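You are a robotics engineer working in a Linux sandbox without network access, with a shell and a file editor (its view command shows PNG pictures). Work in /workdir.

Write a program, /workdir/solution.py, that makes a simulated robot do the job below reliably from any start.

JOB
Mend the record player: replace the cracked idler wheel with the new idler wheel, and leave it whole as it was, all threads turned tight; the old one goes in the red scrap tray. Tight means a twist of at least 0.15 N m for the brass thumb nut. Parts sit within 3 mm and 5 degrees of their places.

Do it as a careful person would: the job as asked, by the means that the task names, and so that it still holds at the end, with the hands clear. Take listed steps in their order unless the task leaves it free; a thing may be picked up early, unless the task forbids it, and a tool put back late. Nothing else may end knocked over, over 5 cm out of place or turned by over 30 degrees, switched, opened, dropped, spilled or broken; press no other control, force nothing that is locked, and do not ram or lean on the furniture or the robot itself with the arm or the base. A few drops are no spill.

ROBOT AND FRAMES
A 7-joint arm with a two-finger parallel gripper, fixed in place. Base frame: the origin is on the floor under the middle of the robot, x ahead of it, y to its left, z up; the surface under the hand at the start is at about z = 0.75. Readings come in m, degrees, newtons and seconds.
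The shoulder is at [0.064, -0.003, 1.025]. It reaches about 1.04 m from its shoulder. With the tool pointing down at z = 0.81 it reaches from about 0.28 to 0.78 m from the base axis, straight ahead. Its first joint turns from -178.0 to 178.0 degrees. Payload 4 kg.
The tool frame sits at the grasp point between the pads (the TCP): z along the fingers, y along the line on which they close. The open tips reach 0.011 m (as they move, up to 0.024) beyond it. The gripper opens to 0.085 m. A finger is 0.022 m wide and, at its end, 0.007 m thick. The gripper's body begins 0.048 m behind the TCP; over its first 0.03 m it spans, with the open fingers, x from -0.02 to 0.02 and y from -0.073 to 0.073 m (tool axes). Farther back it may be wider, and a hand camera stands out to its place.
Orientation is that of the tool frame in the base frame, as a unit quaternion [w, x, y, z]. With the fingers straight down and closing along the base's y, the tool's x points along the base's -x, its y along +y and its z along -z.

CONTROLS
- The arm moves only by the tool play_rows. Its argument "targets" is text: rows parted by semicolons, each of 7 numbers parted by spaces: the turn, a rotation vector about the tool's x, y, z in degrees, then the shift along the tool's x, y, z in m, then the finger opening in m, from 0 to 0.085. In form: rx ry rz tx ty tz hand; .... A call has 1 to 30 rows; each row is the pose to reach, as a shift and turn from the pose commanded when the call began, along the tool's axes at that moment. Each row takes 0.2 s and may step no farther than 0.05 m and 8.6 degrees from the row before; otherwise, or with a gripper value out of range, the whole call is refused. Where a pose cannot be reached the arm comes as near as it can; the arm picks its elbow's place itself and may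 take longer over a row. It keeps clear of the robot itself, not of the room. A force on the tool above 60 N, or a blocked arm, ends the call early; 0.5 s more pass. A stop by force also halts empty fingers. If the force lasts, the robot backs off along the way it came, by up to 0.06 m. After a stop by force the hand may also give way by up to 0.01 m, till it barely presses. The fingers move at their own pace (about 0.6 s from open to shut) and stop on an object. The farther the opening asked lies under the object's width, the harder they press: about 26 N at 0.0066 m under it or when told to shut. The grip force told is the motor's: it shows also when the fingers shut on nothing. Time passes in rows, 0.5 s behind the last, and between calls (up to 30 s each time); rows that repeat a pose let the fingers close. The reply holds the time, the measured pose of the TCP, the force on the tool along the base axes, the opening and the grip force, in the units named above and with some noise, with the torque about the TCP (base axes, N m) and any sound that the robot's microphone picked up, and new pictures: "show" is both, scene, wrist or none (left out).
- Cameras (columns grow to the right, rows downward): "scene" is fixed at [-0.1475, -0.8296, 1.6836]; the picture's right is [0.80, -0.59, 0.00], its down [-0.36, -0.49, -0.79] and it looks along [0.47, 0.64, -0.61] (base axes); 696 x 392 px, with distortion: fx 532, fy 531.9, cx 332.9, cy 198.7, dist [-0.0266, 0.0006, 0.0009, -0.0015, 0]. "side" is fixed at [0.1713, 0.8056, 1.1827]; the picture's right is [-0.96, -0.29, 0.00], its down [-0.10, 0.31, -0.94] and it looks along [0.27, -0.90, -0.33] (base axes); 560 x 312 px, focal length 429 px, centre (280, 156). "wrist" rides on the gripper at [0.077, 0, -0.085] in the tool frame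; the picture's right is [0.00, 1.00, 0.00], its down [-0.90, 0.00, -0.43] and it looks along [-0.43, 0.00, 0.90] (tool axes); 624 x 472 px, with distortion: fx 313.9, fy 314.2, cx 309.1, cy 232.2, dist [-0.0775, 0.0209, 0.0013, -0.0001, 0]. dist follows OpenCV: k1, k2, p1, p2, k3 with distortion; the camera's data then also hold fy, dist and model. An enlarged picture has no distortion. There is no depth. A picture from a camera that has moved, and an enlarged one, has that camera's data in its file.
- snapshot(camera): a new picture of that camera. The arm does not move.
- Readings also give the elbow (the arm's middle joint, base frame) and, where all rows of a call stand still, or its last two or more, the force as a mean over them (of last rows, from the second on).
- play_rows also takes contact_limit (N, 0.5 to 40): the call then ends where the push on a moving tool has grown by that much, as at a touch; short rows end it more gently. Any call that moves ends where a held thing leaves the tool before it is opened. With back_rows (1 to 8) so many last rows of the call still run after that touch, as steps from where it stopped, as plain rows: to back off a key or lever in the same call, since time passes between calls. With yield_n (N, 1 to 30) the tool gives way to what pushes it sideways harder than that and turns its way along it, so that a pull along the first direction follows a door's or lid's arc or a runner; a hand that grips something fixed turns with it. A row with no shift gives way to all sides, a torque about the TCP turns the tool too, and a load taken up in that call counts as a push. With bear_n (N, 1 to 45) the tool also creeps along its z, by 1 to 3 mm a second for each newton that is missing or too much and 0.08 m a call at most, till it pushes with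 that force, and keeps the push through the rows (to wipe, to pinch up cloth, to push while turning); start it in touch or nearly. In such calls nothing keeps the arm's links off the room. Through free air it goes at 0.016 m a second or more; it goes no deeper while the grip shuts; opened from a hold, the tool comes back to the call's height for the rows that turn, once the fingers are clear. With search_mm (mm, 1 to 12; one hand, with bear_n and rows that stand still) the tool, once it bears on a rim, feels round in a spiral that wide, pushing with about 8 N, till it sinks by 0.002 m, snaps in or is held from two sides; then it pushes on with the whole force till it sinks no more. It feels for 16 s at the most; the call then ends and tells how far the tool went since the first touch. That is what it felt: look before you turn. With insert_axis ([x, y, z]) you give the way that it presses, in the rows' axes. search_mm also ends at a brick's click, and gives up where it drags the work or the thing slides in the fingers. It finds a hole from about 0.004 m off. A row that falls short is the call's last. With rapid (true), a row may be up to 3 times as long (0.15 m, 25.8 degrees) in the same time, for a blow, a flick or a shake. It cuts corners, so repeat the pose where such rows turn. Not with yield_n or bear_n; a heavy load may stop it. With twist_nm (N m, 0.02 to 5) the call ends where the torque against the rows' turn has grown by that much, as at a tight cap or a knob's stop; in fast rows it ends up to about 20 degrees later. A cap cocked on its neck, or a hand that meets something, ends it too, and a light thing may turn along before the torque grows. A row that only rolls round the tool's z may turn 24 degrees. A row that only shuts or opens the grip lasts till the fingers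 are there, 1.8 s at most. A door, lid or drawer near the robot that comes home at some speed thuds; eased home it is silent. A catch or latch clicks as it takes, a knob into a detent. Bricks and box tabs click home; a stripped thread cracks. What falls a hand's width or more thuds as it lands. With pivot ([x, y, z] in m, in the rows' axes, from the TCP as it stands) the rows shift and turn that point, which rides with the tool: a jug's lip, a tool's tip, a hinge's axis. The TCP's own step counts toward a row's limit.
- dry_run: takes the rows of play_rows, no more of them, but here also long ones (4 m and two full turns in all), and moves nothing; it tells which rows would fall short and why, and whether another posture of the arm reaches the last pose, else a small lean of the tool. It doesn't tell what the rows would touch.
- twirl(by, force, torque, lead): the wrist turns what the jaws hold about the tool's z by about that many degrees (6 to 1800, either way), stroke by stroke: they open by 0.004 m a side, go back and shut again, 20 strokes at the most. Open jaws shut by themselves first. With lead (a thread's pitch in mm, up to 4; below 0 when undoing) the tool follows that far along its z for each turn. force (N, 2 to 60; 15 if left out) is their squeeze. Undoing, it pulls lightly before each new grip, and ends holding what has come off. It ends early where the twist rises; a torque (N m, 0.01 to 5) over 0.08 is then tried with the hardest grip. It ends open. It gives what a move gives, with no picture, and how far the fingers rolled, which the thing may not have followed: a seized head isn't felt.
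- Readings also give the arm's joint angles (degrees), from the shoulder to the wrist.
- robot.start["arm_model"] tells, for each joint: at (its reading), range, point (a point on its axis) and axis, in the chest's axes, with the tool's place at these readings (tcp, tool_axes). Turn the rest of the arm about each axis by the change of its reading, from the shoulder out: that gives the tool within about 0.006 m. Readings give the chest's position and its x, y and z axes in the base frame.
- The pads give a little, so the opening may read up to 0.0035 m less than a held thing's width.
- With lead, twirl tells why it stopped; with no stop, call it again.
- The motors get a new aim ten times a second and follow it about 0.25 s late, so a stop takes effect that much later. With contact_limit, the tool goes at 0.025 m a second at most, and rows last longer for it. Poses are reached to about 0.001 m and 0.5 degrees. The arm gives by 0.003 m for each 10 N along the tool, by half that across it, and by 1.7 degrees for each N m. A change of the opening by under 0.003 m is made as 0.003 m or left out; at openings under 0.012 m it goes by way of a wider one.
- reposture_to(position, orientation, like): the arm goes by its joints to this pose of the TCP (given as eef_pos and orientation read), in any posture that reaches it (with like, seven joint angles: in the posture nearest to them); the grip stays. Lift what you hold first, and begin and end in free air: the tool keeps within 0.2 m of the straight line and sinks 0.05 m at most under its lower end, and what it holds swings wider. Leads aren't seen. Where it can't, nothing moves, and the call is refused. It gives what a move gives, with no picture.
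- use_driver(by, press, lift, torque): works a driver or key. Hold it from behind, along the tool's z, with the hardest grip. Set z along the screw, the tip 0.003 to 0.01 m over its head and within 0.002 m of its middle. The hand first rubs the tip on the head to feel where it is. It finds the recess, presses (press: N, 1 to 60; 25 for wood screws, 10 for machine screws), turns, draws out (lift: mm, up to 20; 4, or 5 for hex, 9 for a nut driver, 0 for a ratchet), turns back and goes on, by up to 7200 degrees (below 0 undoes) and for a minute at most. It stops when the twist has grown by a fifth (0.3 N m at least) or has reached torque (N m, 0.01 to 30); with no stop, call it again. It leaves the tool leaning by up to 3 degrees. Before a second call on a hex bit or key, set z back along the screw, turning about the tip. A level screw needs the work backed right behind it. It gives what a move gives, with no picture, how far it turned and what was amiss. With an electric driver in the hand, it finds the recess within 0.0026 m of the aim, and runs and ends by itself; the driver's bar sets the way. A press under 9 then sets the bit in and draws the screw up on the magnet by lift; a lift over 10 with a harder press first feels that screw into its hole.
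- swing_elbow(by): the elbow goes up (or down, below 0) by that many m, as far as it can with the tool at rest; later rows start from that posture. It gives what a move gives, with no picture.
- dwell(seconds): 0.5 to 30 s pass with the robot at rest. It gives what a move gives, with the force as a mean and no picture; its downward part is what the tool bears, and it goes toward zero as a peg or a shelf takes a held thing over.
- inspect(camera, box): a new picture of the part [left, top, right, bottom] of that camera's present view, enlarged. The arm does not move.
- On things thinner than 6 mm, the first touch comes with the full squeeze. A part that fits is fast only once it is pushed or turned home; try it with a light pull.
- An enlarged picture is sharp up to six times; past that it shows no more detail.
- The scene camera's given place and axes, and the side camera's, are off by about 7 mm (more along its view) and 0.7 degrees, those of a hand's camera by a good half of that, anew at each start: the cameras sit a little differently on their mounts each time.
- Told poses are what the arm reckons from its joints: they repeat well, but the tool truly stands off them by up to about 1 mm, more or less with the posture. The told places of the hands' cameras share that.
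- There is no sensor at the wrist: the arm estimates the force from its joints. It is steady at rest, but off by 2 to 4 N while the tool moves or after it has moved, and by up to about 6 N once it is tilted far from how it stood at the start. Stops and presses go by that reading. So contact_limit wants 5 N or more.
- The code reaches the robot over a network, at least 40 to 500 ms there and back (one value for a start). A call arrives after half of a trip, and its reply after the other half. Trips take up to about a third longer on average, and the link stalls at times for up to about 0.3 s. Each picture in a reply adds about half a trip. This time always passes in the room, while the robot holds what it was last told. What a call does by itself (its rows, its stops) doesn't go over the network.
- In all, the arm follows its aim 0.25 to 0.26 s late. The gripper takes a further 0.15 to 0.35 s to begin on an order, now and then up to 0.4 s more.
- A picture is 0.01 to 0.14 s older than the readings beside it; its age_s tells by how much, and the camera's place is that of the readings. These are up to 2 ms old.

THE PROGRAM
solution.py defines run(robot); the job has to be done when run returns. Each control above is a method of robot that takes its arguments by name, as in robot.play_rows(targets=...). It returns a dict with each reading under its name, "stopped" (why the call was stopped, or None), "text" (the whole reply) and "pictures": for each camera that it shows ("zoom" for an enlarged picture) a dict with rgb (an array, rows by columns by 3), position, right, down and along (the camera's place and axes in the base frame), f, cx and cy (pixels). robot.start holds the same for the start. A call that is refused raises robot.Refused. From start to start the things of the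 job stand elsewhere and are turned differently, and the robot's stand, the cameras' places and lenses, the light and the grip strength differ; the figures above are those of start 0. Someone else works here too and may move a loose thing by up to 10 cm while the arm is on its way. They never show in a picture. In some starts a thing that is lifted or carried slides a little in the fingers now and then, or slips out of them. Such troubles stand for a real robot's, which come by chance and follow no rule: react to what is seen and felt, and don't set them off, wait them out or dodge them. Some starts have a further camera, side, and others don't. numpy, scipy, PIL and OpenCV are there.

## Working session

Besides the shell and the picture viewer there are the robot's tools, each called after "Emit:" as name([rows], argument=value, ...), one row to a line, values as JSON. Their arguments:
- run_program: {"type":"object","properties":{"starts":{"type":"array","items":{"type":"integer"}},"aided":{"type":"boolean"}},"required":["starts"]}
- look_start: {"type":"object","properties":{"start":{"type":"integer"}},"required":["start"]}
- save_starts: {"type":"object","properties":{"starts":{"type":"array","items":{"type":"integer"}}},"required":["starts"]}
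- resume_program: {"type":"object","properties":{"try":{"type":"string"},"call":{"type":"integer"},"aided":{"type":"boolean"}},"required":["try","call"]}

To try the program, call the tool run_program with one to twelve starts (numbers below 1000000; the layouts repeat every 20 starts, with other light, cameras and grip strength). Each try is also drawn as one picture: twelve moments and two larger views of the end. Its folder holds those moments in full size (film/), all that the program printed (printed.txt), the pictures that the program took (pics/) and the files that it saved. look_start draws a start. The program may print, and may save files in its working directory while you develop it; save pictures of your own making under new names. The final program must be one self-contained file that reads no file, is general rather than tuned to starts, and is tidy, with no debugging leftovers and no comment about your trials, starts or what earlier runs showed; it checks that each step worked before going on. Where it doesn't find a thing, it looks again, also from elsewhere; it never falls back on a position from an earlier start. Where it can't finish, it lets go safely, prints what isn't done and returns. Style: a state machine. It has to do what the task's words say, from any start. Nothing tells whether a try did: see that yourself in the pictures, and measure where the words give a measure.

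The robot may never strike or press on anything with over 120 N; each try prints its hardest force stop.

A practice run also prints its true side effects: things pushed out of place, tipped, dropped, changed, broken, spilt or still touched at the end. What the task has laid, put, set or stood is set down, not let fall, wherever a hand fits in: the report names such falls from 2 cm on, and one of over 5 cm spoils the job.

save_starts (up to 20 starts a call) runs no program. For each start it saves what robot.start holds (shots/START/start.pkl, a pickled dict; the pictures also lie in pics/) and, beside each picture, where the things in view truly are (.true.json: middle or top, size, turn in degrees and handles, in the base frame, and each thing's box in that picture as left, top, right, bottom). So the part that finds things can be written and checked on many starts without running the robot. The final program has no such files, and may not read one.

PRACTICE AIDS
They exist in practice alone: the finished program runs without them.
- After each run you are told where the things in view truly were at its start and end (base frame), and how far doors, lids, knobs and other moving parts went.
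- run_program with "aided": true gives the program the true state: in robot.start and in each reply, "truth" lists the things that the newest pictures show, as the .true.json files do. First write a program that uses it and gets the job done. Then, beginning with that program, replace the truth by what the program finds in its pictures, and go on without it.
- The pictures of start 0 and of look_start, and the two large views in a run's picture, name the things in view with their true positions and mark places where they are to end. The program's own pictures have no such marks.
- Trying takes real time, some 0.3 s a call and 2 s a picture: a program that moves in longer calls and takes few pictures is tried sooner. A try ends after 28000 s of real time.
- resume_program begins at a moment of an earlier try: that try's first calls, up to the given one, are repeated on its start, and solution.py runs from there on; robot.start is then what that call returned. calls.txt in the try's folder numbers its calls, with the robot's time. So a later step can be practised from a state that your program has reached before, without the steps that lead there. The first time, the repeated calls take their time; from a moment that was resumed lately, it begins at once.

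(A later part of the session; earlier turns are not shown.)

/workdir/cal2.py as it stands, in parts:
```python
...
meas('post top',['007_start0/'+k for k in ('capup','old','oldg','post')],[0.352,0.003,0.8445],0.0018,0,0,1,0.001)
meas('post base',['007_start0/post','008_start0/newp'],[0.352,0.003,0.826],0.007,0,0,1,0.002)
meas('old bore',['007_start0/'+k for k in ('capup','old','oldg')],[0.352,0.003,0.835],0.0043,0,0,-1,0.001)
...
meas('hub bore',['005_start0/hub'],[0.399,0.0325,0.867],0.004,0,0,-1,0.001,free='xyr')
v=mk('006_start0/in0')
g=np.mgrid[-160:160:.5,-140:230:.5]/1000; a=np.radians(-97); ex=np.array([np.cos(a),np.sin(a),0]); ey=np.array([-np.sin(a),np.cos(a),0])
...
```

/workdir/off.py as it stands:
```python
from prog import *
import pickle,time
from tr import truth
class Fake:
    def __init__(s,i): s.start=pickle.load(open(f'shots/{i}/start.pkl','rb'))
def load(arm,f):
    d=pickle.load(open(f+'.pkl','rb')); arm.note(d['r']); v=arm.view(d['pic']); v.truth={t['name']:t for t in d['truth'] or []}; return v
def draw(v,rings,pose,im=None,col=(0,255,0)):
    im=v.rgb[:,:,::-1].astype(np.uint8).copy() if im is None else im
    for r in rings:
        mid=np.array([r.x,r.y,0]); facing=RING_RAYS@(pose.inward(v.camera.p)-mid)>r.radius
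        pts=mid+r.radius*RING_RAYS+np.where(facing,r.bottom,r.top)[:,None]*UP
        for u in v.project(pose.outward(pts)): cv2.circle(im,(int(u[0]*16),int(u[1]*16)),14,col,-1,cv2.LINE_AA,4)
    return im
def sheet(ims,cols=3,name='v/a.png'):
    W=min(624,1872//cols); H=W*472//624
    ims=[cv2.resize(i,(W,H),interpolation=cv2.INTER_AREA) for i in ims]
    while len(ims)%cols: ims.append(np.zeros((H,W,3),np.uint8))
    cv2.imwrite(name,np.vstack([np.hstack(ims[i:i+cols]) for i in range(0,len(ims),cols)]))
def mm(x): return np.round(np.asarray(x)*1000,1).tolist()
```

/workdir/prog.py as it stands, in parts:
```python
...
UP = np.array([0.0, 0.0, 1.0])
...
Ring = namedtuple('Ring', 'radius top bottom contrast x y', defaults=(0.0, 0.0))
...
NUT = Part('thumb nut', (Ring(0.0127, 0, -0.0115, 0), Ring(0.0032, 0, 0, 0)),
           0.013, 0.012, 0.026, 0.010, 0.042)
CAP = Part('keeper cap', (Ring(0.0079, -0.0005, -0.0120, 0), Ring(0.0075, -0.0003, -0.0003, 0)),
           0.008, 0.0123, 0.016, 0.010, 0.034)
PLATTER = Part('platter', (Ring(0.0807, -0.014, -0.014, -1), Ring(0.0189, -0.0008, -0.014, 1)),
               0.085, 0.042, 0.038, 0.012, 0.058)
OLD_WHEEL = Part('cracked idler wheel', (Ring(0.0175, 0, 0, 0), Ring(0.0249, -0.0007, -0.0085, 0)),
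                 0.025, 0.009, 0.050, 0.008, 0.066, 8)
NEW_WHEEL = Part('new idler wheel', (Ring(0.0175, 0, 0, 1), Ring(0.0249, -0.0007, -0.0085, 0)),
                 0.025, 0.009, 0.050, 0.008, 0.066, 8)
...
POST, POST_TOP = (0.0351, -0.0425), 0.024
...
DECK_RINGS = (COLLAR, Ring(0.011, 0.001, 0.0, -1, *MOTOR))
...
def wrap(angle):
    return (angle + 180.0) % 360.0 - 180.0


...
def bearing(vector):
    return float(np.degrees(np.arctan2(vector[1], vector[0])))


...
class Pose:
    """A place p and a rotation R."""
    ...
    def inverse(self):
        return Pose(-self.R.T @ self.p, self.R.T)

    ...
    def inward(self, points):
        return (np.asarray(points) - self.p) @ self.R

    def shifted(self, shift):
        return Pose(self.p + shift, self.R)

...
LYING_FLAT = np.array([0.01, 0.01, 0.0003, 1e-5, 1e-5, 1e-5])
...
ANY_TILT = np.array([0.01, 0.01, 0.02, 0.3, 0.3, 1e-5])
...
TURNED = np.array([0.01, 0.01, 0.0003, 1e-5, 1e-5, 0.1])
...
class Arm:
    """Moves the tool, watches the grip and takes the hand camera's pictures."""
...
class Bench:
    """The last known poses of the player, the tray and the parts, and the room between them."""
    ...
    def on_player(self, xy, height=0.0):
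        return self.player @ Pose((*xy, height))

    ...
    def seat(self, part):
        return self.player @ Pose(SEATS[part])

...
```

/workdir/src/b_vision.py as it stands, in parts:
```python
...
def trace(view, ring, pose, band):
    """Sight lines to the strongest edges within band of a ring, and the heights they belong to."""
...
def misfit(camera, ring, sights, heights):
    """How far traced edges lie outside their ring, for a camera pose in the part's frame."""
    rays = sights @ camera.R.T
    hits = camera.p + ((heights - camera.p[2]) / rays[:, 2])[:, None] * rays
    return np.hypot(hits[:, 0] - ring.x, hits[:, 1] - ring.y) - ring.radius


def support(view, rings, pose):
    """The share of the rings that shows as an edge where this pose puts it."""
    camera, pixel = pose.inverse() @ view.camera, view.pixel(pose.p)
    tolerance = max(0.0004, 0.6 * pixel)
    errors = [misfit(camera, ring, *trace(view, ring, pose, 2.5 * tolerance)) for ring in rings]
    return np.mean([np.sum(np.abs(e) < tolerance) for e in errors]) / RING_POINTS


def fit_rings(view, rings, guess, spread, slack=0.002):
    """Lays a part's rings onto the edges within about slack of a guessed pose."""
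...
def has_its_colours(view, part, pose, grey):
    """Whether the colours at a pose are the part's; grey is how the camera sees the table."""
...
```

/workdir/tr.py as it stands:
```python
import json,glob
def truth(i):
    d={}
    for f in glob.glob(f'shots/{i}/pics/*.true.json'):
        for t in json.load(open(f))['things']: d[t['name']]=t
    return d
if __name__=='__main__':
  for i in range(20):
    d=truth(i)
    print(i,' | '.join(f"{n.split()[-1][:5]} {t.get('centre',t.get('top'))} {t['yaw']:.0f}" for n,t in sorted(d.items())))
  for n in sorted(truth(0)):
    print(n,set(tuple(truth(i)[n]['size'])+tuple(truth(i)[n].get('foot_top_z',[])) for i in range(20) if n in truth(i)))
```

View /workdir/v/a.png

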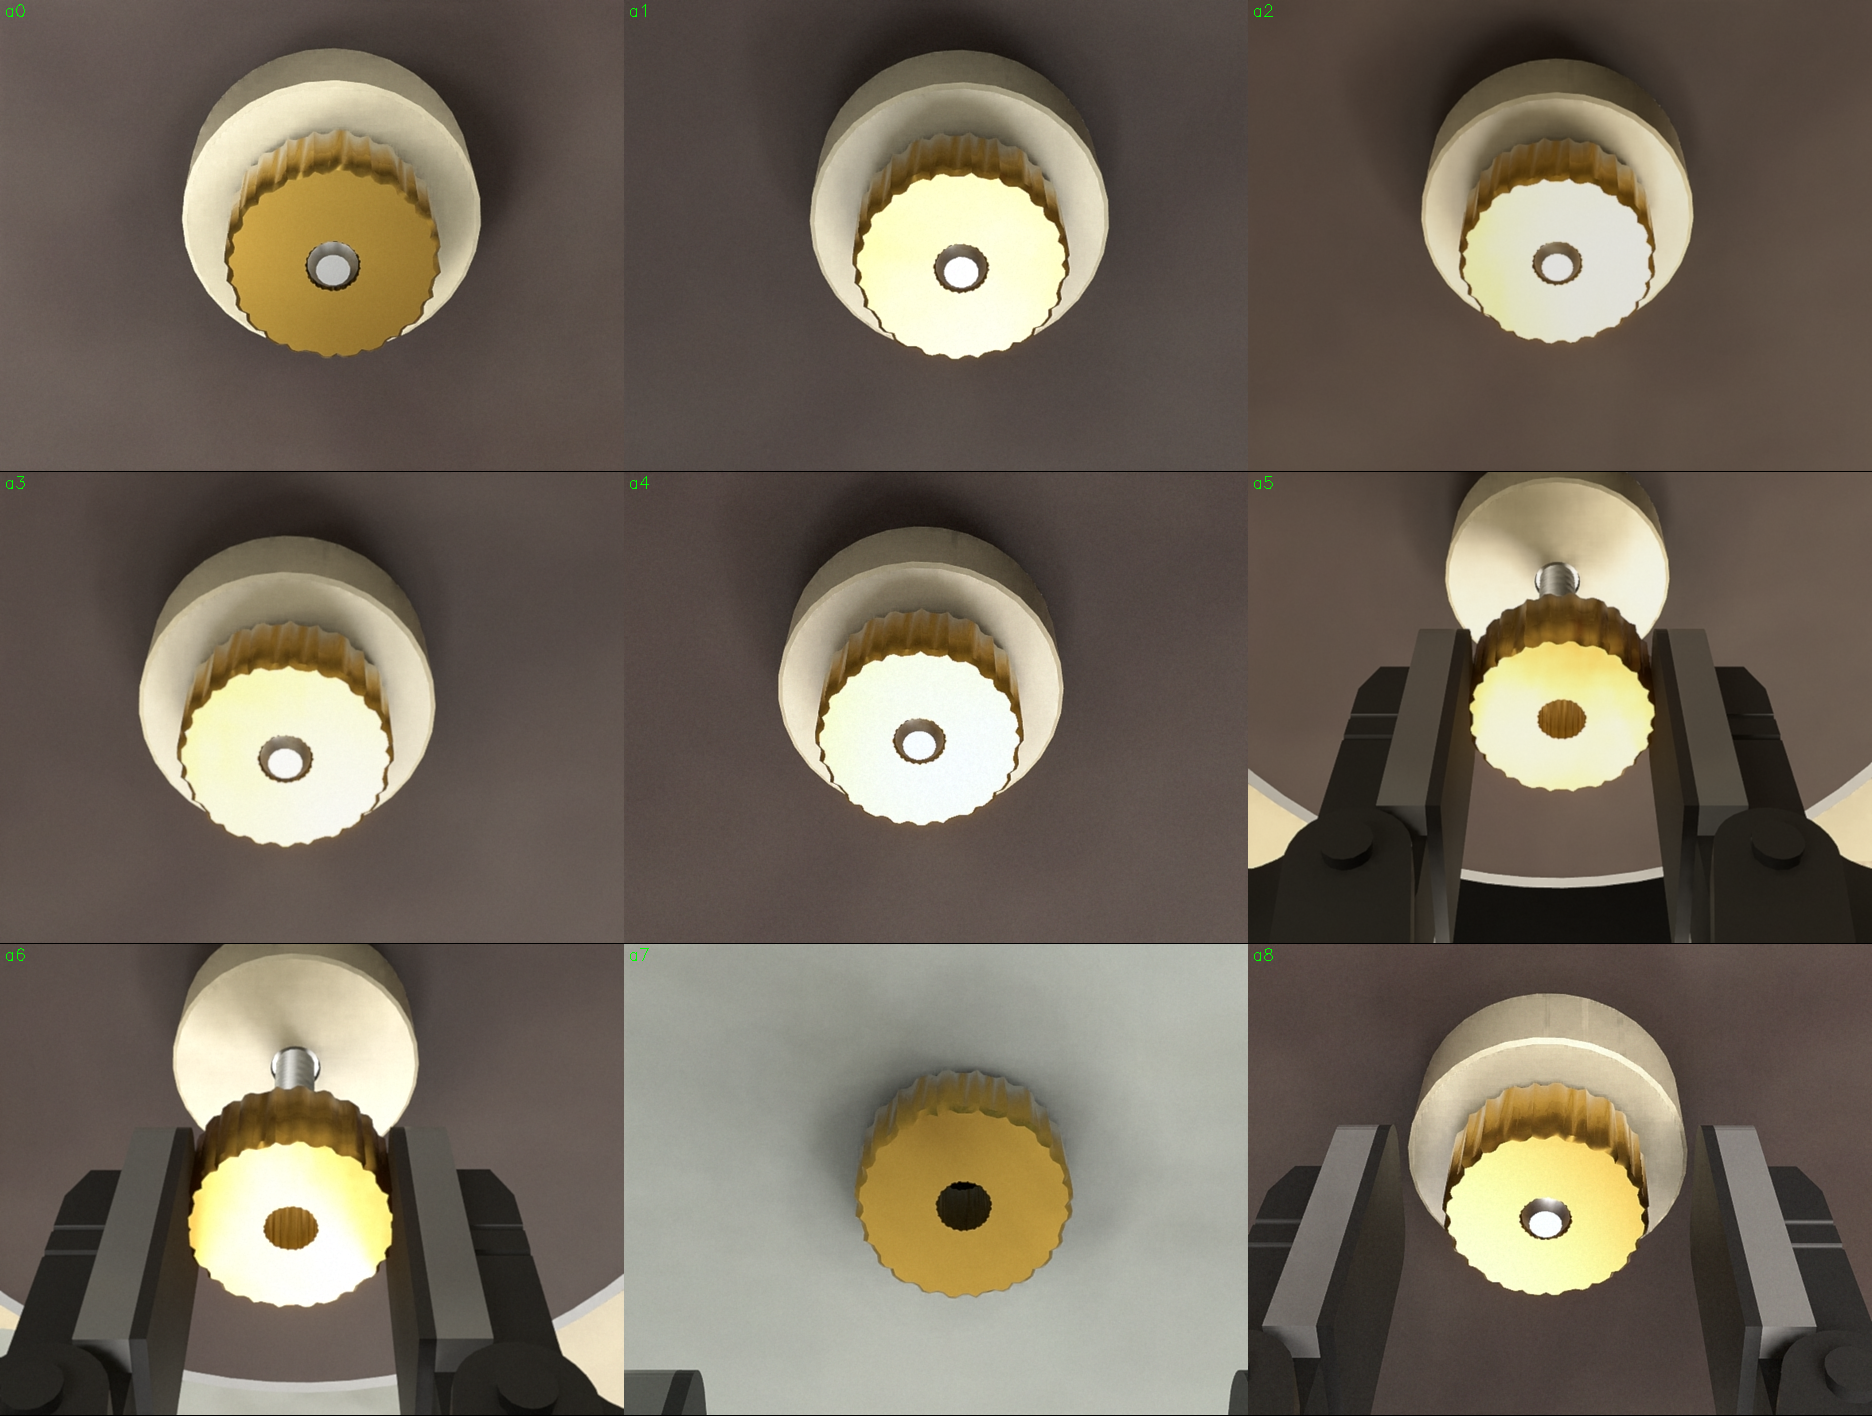

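```bash
cd /workdir; cat >> off.py <<'E'
def setup(i):
    arm=Arm(Fake(i)); mp,mR,pp,pR,g=pickle.load(open(f'cal_{i}.pkl','rb')); arm.mount=Pose(mp,mR); b=Bench(); b.player=Pose(pp,pR); b.grey=g; return arm,b
def tp(v,name,h):
    for n,t in v.truth.items():
        if name in n and 'centre' in t: return Pose(np.array(t['centre'])+h/2*UP)
E
cat > t4.py <<'E'
from off import *
arm,b=setup(0)
ims=[]
for f in ['006_start0/in0','006_start0/in1','006_start0/in2','006_start0/in3','006_start0/inz1','006_start0/inz2','006_start0/inz3','007_start0/capg','007_start0/capup','007_start0/capdown','007_start0/old','007_start0/post','008_start0/newp','008_start0/capseat','008_start0/capon','008_start0/plon']:
    v=load(arm,'runs/'+f)
    m=fit_rings(v,DECK_RINGS,b.player,TURNED,0.003)
    print(f,'deck',mm(m.pose.p-b.player.p),round(bearing(m.pose.R[:,0]),1),round(m.support,2),[round(support(v,[r],m.pose),2) for r in DECK_RINGS])
    im=draw(v,DECK_RINGS,m.pose,col=(255,0,0))
    for part,name in ((CAP,'cap'),(OLD_WHEEL,'cracked'),(NEW_WHEEL,'new idler')):
        g=tp(v,name,part.height)
        if g is None: continue
        q=fit_rings(v,part.rings,g,ANY_TILT); im=draw(v,part.rings,q.pose,im)
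        print('     ',name,'vs truth',mm(q.pose.p-g.p),'in player',mm(b.player.inward(q.pose.p)),'tilt',round(q.pose.tilt,1),[round(support(v,[r],q.pose),2) for r in part.rings],has_its_colours(v,part,q.pose,b.grey))
    cv2.putText(im,f,(5,20),0,0.7,(0,255,0),2); ims.append(im)
sheet(ims,4)
E
python t4.py
```

```text
006_start0/in0 deck [-0.2, -0.1, -0.1] -97.2 0.66 [np.float64(0.68), np.float64(0.64)]
      cap vs truth [2.5, -0.6, 5.7] in player [34.7, -40.3, 32.8] tilt 2.7 [np.float64(0.83), np.float64(1.0)] True
      cracked vs truth [0.4, -0.2, 0.3] in player [34.5, -42.4, 14.8] tilt 4.0 [np.float64(0.54), np.float64(0.69)] True
      new idler vs truth [0.0, 0.0, 0.0] in player [-279.5, 158.4, -44.5] tilt 0.0 [np.float64(0.0), np.float64(0.0)] False
006_start0/in1 deck [-0.3, -0.0, -0.1] -97.1 0.72 [np.float64(0.81), np.float64(0.62)]
      cap vs truth [0.2, -2.8, 4.2] in player [37.2, -42.3, 31.3] tilt 2.6 [np.float64(0.93), np.float64(0.96)] True
      cracked vs truth [-0.5, -0.8, 0.4] in player [35.2, -43.2, 14.9] tilt 4.7 [np.float64(0.57), np.float64(0.58)] True
      new idler vs truth [-4.4, -3.3, 2.1] in player [-275.7, 154.4, -42.4] tilt 10.1 [np.float64(0.0), np.float64(0.12)] False
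006_start0/in2 deck [0.2, 0.0, -0.1] -97.1 0.69 [np.float64(0.72), np.float64(0.65)]
      cap vs truth [2.1, -0.5, 2.7] in player [34.7, -40.7, 29.8] tilt 2.3 [np.float64(0.96), np.float64(1.0)] True
      cracked vs truth [0.3, -0.6, -0.4] in player [35.0, -42.5, 14.1] tilt 1.6 [np.float64(0.83), np.float64(0.75)] True
      new idler vs truth [0.0, 0.0, 0.0] in player [-279.5, 158.4, -44.5] tilt 0.0 [np.float64(0.0), np.float64(0.0)] False
006_start0/in3 deck [0.1, 0.2, -0.1] -97.2 0.68 [np.float64(0.88), np.float64(0.49)]
      cap vs truth [0.5, 1.2, 3.3] in player [33.1, -42.5, 30.5] tilt 2.6 [np.float64(0.9), np.float64(0.93)] True
      cracked vs truth [1.0, -0.1, 0.9] in player [34.4, -41.9, 15.4] tilt 5.4 [np.float64(0.6), np.float64(0.51)] True
      new idler vs truth [0.0, 0.0, 0.0] in player [-279.5, 158.4, -44.5] tilt 0.0 [np.float64(0.0), np.float64(0.0)] False
006_start0/inz1 deck [-0.5, 0.2, -0.1] -97.0 0.74 [np.float64(0.75), np.float64(0.74)]
      cap vs truth [0.2, -4.4, 6.5] in player [38.8, -42.2, 33.7] tilt 7.8 [np.float64(0.96), np.float64(0.83)] True
      cracked vs truth [-0.2, -0.6, 0.2] in player [35.0, -43.0, 14.7] tilt 2.4 [np.float64(0.82), np.float64(0.75)] True
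      new idler vs truth [0.0, 0.0, 0.0] in player [-279.5, 158.4, -44.5] tilt 0.0 [np.float64(0.0), np.float64(0.0)] False
006_start0/inz2 deck [0.1, 0.1, -0.0] -97.0 0.46 [np.float64(0.15), np.float64(0.76)]
      cap vs truth [1.8, -0.8, 2.5] in player [34.9, -40.9, 29.7] tilt 1.9 [np.float64(0.99), np.float64(1.0)] True
      cracked vs truth [0.3, -0.8, -0.4] in player [35.2, -42.5, 14.1] tilt 0.2 [np.float64(0.99), np.float64(0.89)] True
      new idler vs truth [0.0, 0.0, 0.0] in player [-279.5, 158.4, -44.5] tilt 0.0 [np.float64(0.0), np.float64(0.0)] False
006_start0/inz3 deck [0.3, 0.2, -0.0] -97.1 0.45 [np.float64(0.32), np.float64(0.58)]
      cap vs truth [0.7, 1.1, 3.3] in player [33.2, -42.3, 30.5] tilt 2.9 [np.float64(0.97), np.float64(0.78)] True
      cracked vs truth [1.1, -0.5, 0.7] in player [34.8, -41.8, 15.2] tilt 1.7 [np.float64(0.83), np.float64(0.79)] True
      new idler vs truth [0.0, 0.0, 0.0] in player [-279.5, 158.4, -44.5] tilt 0.0 [np.float64(0.0), np.float64(0.0)] False
007_start0/capg deck [0.3, 0.0, -0.0] -96.9 0.15 [np.float64(0.0), np.float64(0.29)]
      cap vs truth [3.7, -0.8, 2.9] in player [34.8, -39.1, 30.1] tilt 10.1 [np.float64(0.79), np.float64(0.71)] False
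      cracked vs truth [0.3, -0.7, 0.1] in player [35.0, -42.5, 14.6] tilt 0.2 [np.float64(0.61), np.float64(0.58)] True
      new idler vs truth [0.0, 0.0, 0.0] in player [-279.5, 158.4, -44.5] tilt 0.0 [np.float64(0.0), np.float64(0.0)] False
007_start0/capup deck [0.1, -0.2, -0.0] -96.7 0.22 [np.float64(0.01), np.float64(0.42)]
      cap vs truth [7.5, -0.5, 9.6] in player [33.9, -34.4, 75.7] tilt 10.8 [np.float64(0.47), np.float64(0.44)] False
      cracked vs truth [0.1, -0.9, -0.2] in player [35.2, -42.6, 14.3] tilt 0.6 [np.float64(0.89), np.float64(0.71)] True
      new idler vs truth [0.0, 0.0, 0.0] in player [-279.5, 158.4, -44.5] tilt 0.0 [np.float64(0.0), np.float64(0.0)] False
007_start0/capdown deck [0.0, 0.0, 0.0] -97.0 0.0 [np.float64(0.0), np.float64(0.0)]
      cap vs truth [1.3, -0.4, 2.3] in player [-171.8, 22.8, -55.5] tilt 1.8 [np.float64(0.97), np.float64(0.99)] True
      cracked vs truth [0.0, 0.0, 0.0] in player [34.4, -42.9, 14.5] tilt 0.0 [np.float64(0.0), np.float64(0.0)] False
      new idler vs truth [0.0, 0.0, 0.0] in player [-279.5, 158.4, -44.5] tilt 0.0 [np.float64(0.0), np.float64(0.0)] False
007_start0/old deck [-0.3, 0.0, -0.0] -96.8 0.34 [np.float64(0.18), np.float64(0.5)]
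      cracked vs truth [0.1, -0.8, 0.1] in player [35.2, -42.7, 14.6] tilt 0.1 [np.float64(0.96), np.float64(0.86)] True
      new idler vs truth [0.0, 0.0, 0.0] in player [-279.5, 158.4, -44.5] tilt 0.0 [np.float64(0.0), np.float64(0.0)] False
007_start0/post deck [-0.3, -0.1, -0.1] -96.8 0.56 [np.float64(0.26), np.float64(0.85)]
      cracked vs truth [-0.0, -0.9, -0.4] in player [34.3, -42.9, 120.1] tilt 0.5 [np.float64(0.0), np.float64(0.25)] False
      new idler vs truth [0.0, 0.0, 0.0] in player [-279.5, 158.4, -44.5] tilt 0.0 [np.float64(0.0), np.float64(0.0)] False
008_start0/newp deck [0.2, 0.1, -0.0] -97.0 0.33 [np.float64(0.0), np.float64(0.65)]
      cap vs truth [0.0, 0.0, 0.0] in player [-172.0, 21.5, -57.8] tilt 0.0 [np.float64(0.0), np.float64(0.0)] False
      cracked vs truth [0.0, 0.0, 0.0] in player [275.2, 219.4, -57.5] tilt 0.0 [np.float64(0.0), np.float64(0.0)] False
      new idler vs truth [0.0, 0.0, 0.0] in player [-181.7, 117.0, -61.5] tilt 0.0 [np.float64(0.0), np.float64(0.0)] False
008_start0/capseat deck [0.3, 0.2, -0.0] -96.9 0.24 [np.float64(0.0), np.float64(0.49)]
      cap vs truth [3.1, -0.4, 2.0] in player [34.4, -39.8, 29.2] tilt 9.3 [np.float64(0.85), np.float64(0.79)] False
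      cracked vs truth [0.0, 0.0, 0.0] in player [275.2, 219.4, -57.5] tilt 0.0 [np.float64(0.0), np.float64(0.0)] False
      new idler vs truth [0.0, 0.0, 0.0] in player [-181.7, 117.0, -61.5] tilt 0.0 [np.float64(0.0), np.float64(0.0)] False
008_start0/capon deck [0.2, -0.0, -0.0] -97.0 0.33 [np.float64(0.0), np.float64(0.65)]
      cap vs truth [1.5, -0.9, 1.9] in player [35.1, -41.3, 29.1] tilt 1.8 [np.float64(1.0), np.float64(1.0)] True
      cracked vs truth [0.0, 0.0, 0.0] in player [275.2, 219.4, -57.5] tilt 0.0 [np.float64(0.0), np.float64(0.0)] False
      new idler vs truth [0.0, 0.0, 0.0] in player [-181.7, 117.0, -61.5] tilt 0.0 [np.float64(0.0), np.float64(0.0)] False
008_start0/plon deck [4.1, 0.7, 0.0] -97.0 0.07 [np.float64(0.12), np.float64(0.01)]
      cap vs truth [-1.0, 2.2, 2.8] in player [32.4, -44.1, 30.0] tilt 4.5 [np.float64(0.06), np.float64(0.0)] False
      cracked vs truth [0.0, 0.0, 0.0] in player [275.2, 219.4, -57.5] tilt 0.0 [np.float64(0.0), np.float64(0.0)] False
      new idler vs truth [0.0, 0.0, 0.0] in player [-181.7, 117.0, -61.5] tilt 0.0 [np.float64(0.0), np.float64(0.0)] False
```

View /workdir/v/a.png

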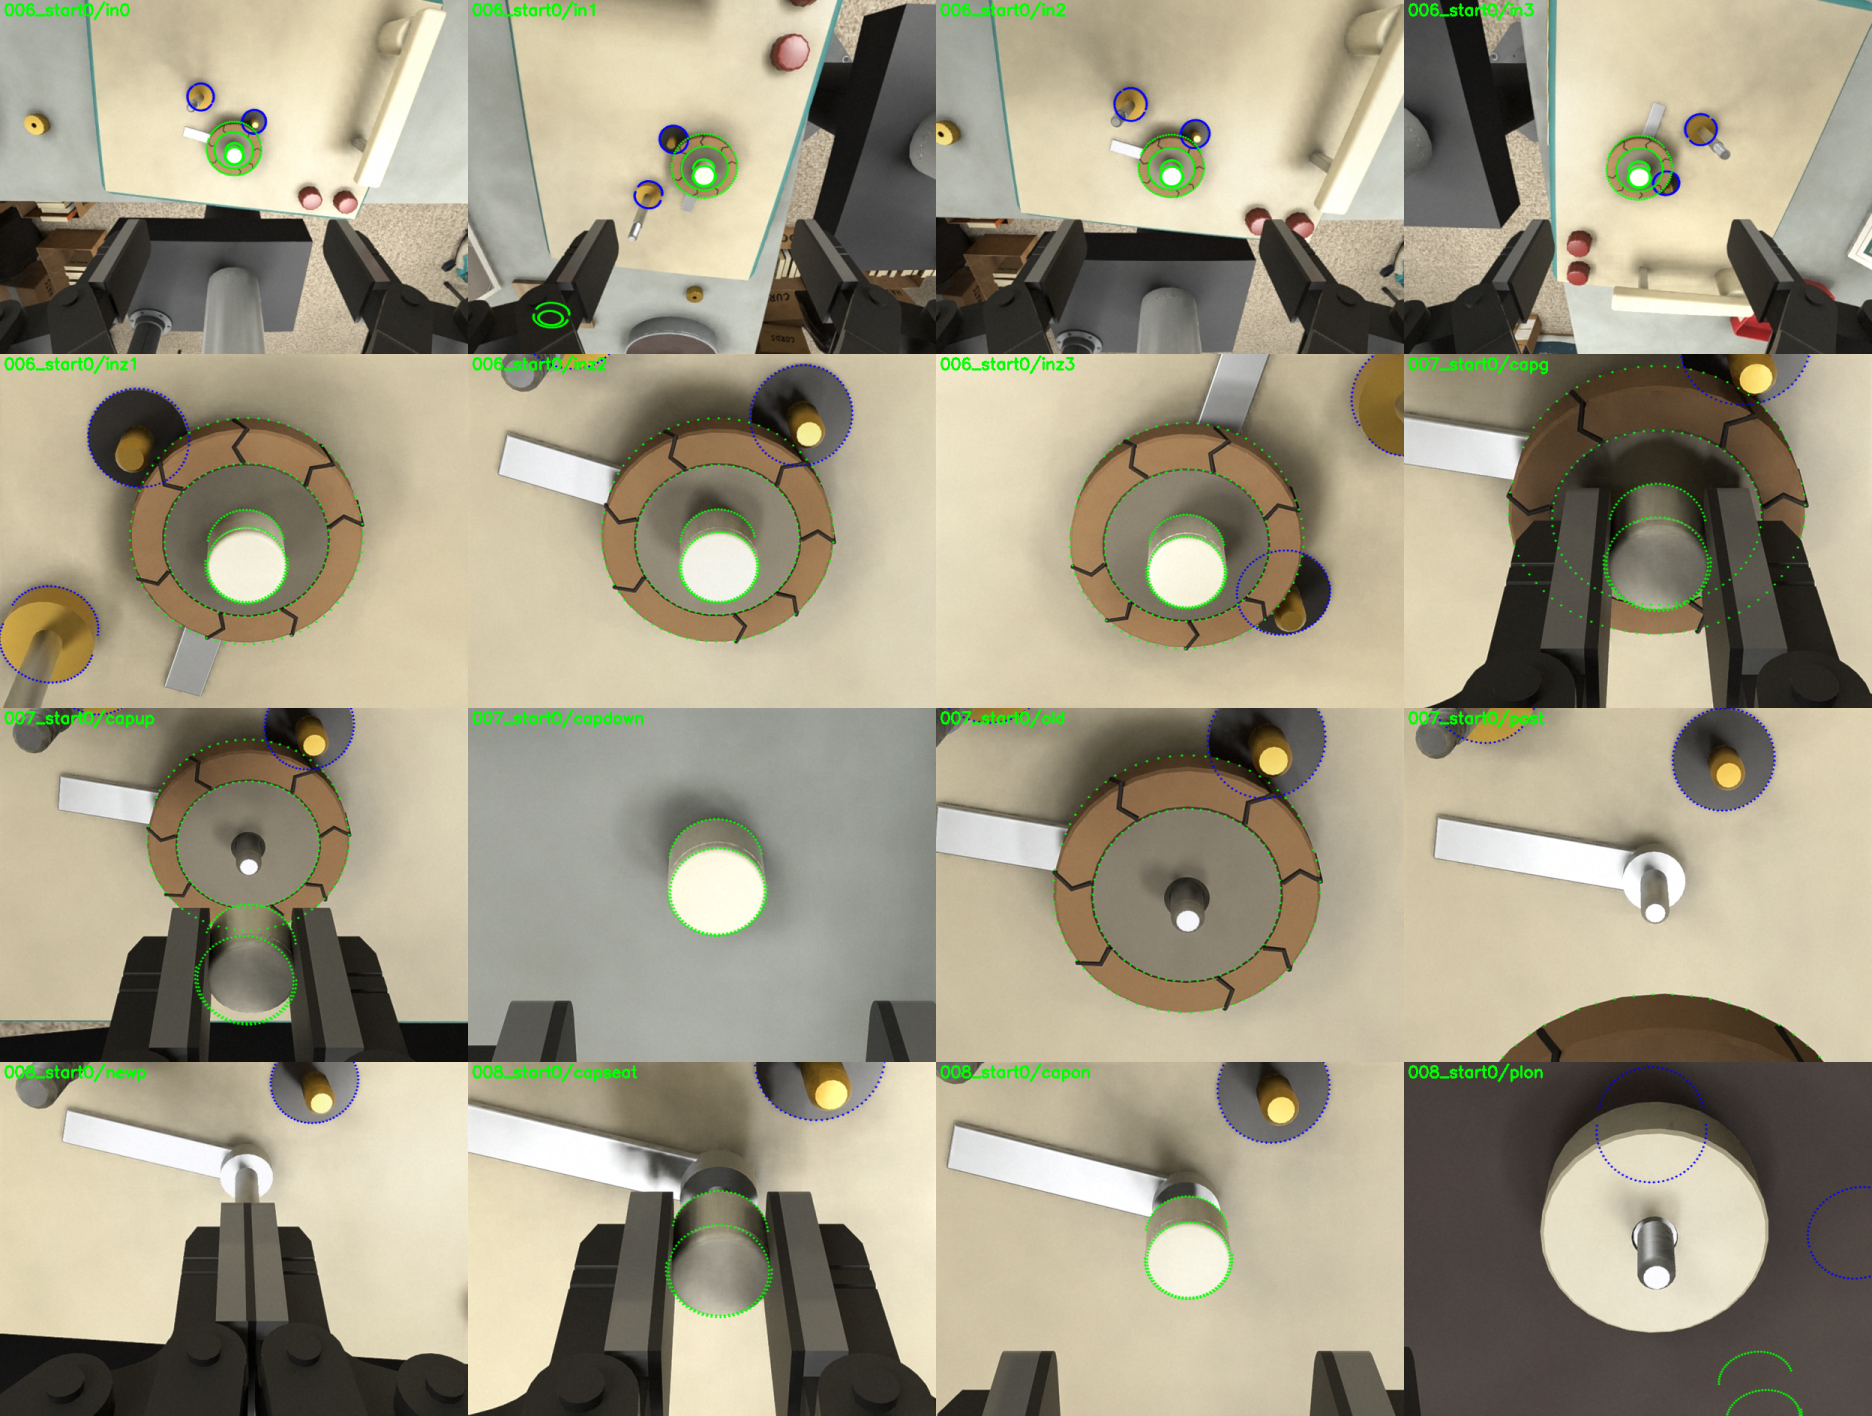

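```bash
cd /workdir; cat > t5.py <<'E'
from off import *
def prof(v,ring,pose,band=0.0008):
    s,h=trace(v,ring,pose,band); cam=pose.inverse()@v.camera
    e=misfit(cam,ring,s,h); rays=s@cam.R.T; hits=cam.p+((h-cam.p[2])/rays[:,2])[:,None]*rays
    a=np.abs(wrap(np.degrees(np.arctan2(hits[:,1]-ring.y,hits[:,0]-ring.x))-bearing(cam.p-[ring.x,ring.y,0])))
    return [round(float(np.median(e[(a>=lo)&(a<hi)]))*1000,2) if ((a>=lo)&(a<hi)).sum()>2 else None for lo,hi in ((0,45),(45,80),(80,135),(135,181))]
arm,b=setup(0)
for f in ['006_start0/inz1','006_start0/inz2','006_start0/inz3','007_start0/old','007_start0/post','008_start0/capon','008_start0/capseat','007_start0/capg']:
    v=load(arm,'runs/'+f)
    w=fit_rings(v,OLD_WHEEL.rings[:1],b.on_player(POST,0.0148),LYING_FLAT).pose if '008' not in f and 'post' not in f else b.on_player((0.0351,-0.0426),0.0148)
    print(f,mm(b.player.inward(w.p)))
    print('   wheel',[prof(v,r,w) for r in OLD_WHEEL.rings])
    c=w.shifted([0,0,0.0125]); print('   cap',[prof(v,r,c) for r in (Ring(0.008,-0.0005,-0.012,0),Ring(0.008,0,0,0),Ring(0.008,0,0,1))])
    print('   deck',[prof(v,r,b.player,0.001) for r in (*DECK_RINGS,Ring(0.002,POST_TOP,POST_TOP,0,*POST))])
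for i,d,ns in [(0,'004_start0',['z0','z1','z2','atz']),(1,'010_start1',['z0','z1','z3']),(3,'010_start3',['z0','z1','z3']),(6,'010_start6',['z0','z1','z3'])]:
    arm,b=setup(i)
    for n in ns:
        v=load(arm,f'runs/{d}/{n}'); print(i,n,[prof(v,r,b.seat(NUT)) for r in (Ring(0.0125,0,-0.0115,0),Ring(0.0125,0,0,1),Ring(0.0032,0,0,-1))],prof(v,PLATTER.rings[1],b.seat(PLATTER)))
E
python t5.py
```

```text
006_start0/inz1 [35.0, -42.7, 14.9]
   wheel [[0.31, 0.21, 0.35, 0.32], [-0.08, 0.06, -0.01, -0.01]]
   cap [[-0.1, 0.04, -0.07, -0.13], [0.19, 0.12, -0.21, -0.39], [0.17, 0.12, -0.21, -0.39]]
   deck [[0.17, -0.32, 0.32, -0.62], [-0.21, -0.51, -0.48, -0.25], [None, None, None, None]]
006_start0/inz2 [35.0, -42.2, 14.7]
   wheel [[-0.09, -0.05, -0.05, -0.09], [-0.1, -0.05, -0.05, -0.07]]
   cap [[-0.12, -0.07, -0.15, -0.13], [-0.15, -0.1, -0.24, -0.39], [-0.15, -0.1, -0.24, -0.39]]
   deck [[None, None, -0.1, -0.01], [0.02, -0.11, -0.08, -0.18], [None, None, None, None]]
006_start0/inz3 [35.0, -41.7, 14.9]
   wheel [[0.36, 0.26, 0.12, 0.13], [0.08, 0.11, -0.12, -0.19]]
   cap [[-0.04, -0.0, -0.16, -0.25], [0.2, 0.23, -0.27, -0.52], [0.22, 0.23, -0.27, -0.52]]
   deck [[-0.22, -0.32, -0.21, None], [0.19, 0.23, 0.28, -0.22], [None, None, 0.9, -0.49]]
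007_start0/old [35.1, -42.7, 14.8]
   wheel [[0.06, -0.01, -0.1, 0.13], [0.11, 0.02, -0.1, -0.2]]
   cap [[-0.1, -0.4, None, None], [0.16, None, None, None], [-0.71, None, None, None]]
   deck [[None, None, 0.31, 0.19], [None, -0.26, -0.09, 0.04], [-0.35, -0.18, 0.12, 0.39]]
007_start0/post [35.1, -42.6, 14.8]
   wheel [[-0.48, None, None, None], [0.55, 0.24, None, -0.26]]
   cap [[-0.57, 0.03, None, None], [0.36, -0.25, None, None], [0.36, -0.53, None, None]]
   deck [[None, None, 0.37, 0.22], [-0.34, -0.23, -0.08, 0.02], [-0.33, -0.19, 0.13, 0.38]]
008_start0/capon [35.1, -42.6, 14.8]
   wheel [[0.14, None, None, None], [-0.35, -0.5, None, None]]
   cap [[0.15, 0.02, -0.25, -0.4], [0.1, -0.04, -0.44, -0.67], [0.1, -0.04, -0.44, -0.67]]
   deck [[None, None, None, None], [None, -0.14, -0.15, -0.18], [-0.35, None, None, -0.33]]
008_start0/capseat [35.1, -42.6, 14.8]
   wheel [[0.08, -0.2, -0.23, -0.03], [0.4, 0.48, 0.18, 0.01]]
   cap [[0.16, -0.0, -0.39, -0.48], [0.45, 0.23, -0.61, -0.72], [0.45, 0.04, -0.44, -0.5]]
   deck [[None, None, None, None], [None, None, -0.14, -0.32], [-0.07, 0.35, 0.23, 0.01]]
007_start0/capg [35.0, -42.5, 14.8]
   wheel [[-0.01, -0.05, -0.09, 0.16], [0.06, 0.01, 0.05, -0.1]]
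   cap [[-0.05, 0.0, -0.12, -0.09], [0.33, 0.08, -0.15, -0.53], [0.33, -0.07, -0.15, -0.53]]
   deck [[None, None, None, None], [None, None, -0.2, -0.23], [0.43, 0.24, -0.24, -0.32]]
0 z0 [[0.15, -0.39, 0.05, -0.35], [-0.21, -0.23, -0.43, -0.35], [0.11, 0.19, -0.03, -0.09]] [-0.12, -0.01, 0.01, 0.08]
0 z1 [[0.19, -0.21, -0.29, -0.49], [-0.27, -0.22, -0.2, -0.44], [0.21, 0.14, -0.03, -0.18]] [-0.11, -0.32, -0.02, 0.11]
0 z2 [[-0.03, -0.12, 0.18, -0.27], [-0.47, -0.4, -0.3, -0.27], [-0.12, -0.01, 0.11, 0.19]] [-0.38, -0.14, 0.13, 0.24]
0 atz [[0.5, 0.02, -0.43, -0.63], [-0.12, -0.17, -0.4, -0.6], [0.33, 0.27, -0.12, -0.35]] [-0.13, -0.25, -0.28, None]
1 z0 [[0.31, -0.06, 0.08, -0.74], [0.17, 0.09, -0.35, -0.74], [0.1, 0.22, -0.08, -0.25]] [-0.05, 0.02, -0.0, 0.07]
1 z1 [[0.08, -0.25, -0.03, -0.28], [-0.52, -0.48, -0.28, -0.28], [-0.0, 0.05, 0.05, 0.06]] [-0.28, -0.1, 0.06, 0.07]
1 z3 [[0.11, 0.14, -0.04, -0.56], [-0.32, -0.39, -0.31, -0.56], [0.11, 0.09, 0.01, -0.06]] [-0.24, -0.14, 0.04, 0.04]
3 z0 [[0.56, -0.11, -0.1, -0.65], [0.18, -0.08, -0.23, -0.65], [0.42, 0.12, -0.17, -0.43]] [0.03, 0.05, -0.11, 0.01]
3 z1 [[0.24, -0.42, 0.0, -0.35], [-0.18, 0.28, -0.14, -0.35], [-0.62, 0.16, 0.02, -0.05]] [-0.25, -0.09, 0.08, 0.21]
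3 z3 [[0.12, -0.23, -0.3, -0.43], [-0.34, -0.28, -0.4, -0.43], [0.09, 0.07, 0.01, -0.05]] [-0.21, -0.09, 0.01, 0.07]
6 z0 [[0.34, -0.03, -0.04, -0.58], [-0.12, -0.15, -0.12, -0.54], [0.06, -0.03, -0.06, -0.14]] [-0.23, -0.12, -0.05, 0.06]
6 z1 [[0.12, -0.16, 0.05, -0.22], [-0.4, -0.1, -0.33, -0.22], [0.07, 0.16, 0.01, 0.01]] [-0.22, -0.08, 0.05, 0.19]
6 z3 [[0.22, -0.16, -0.26, -0.47], [-0.2, -0.28, -0.42, -0.47], [0.27, 0.16, -0.04, -0.24]] [-0.07, -0.08, -0.05, 0.05]
```

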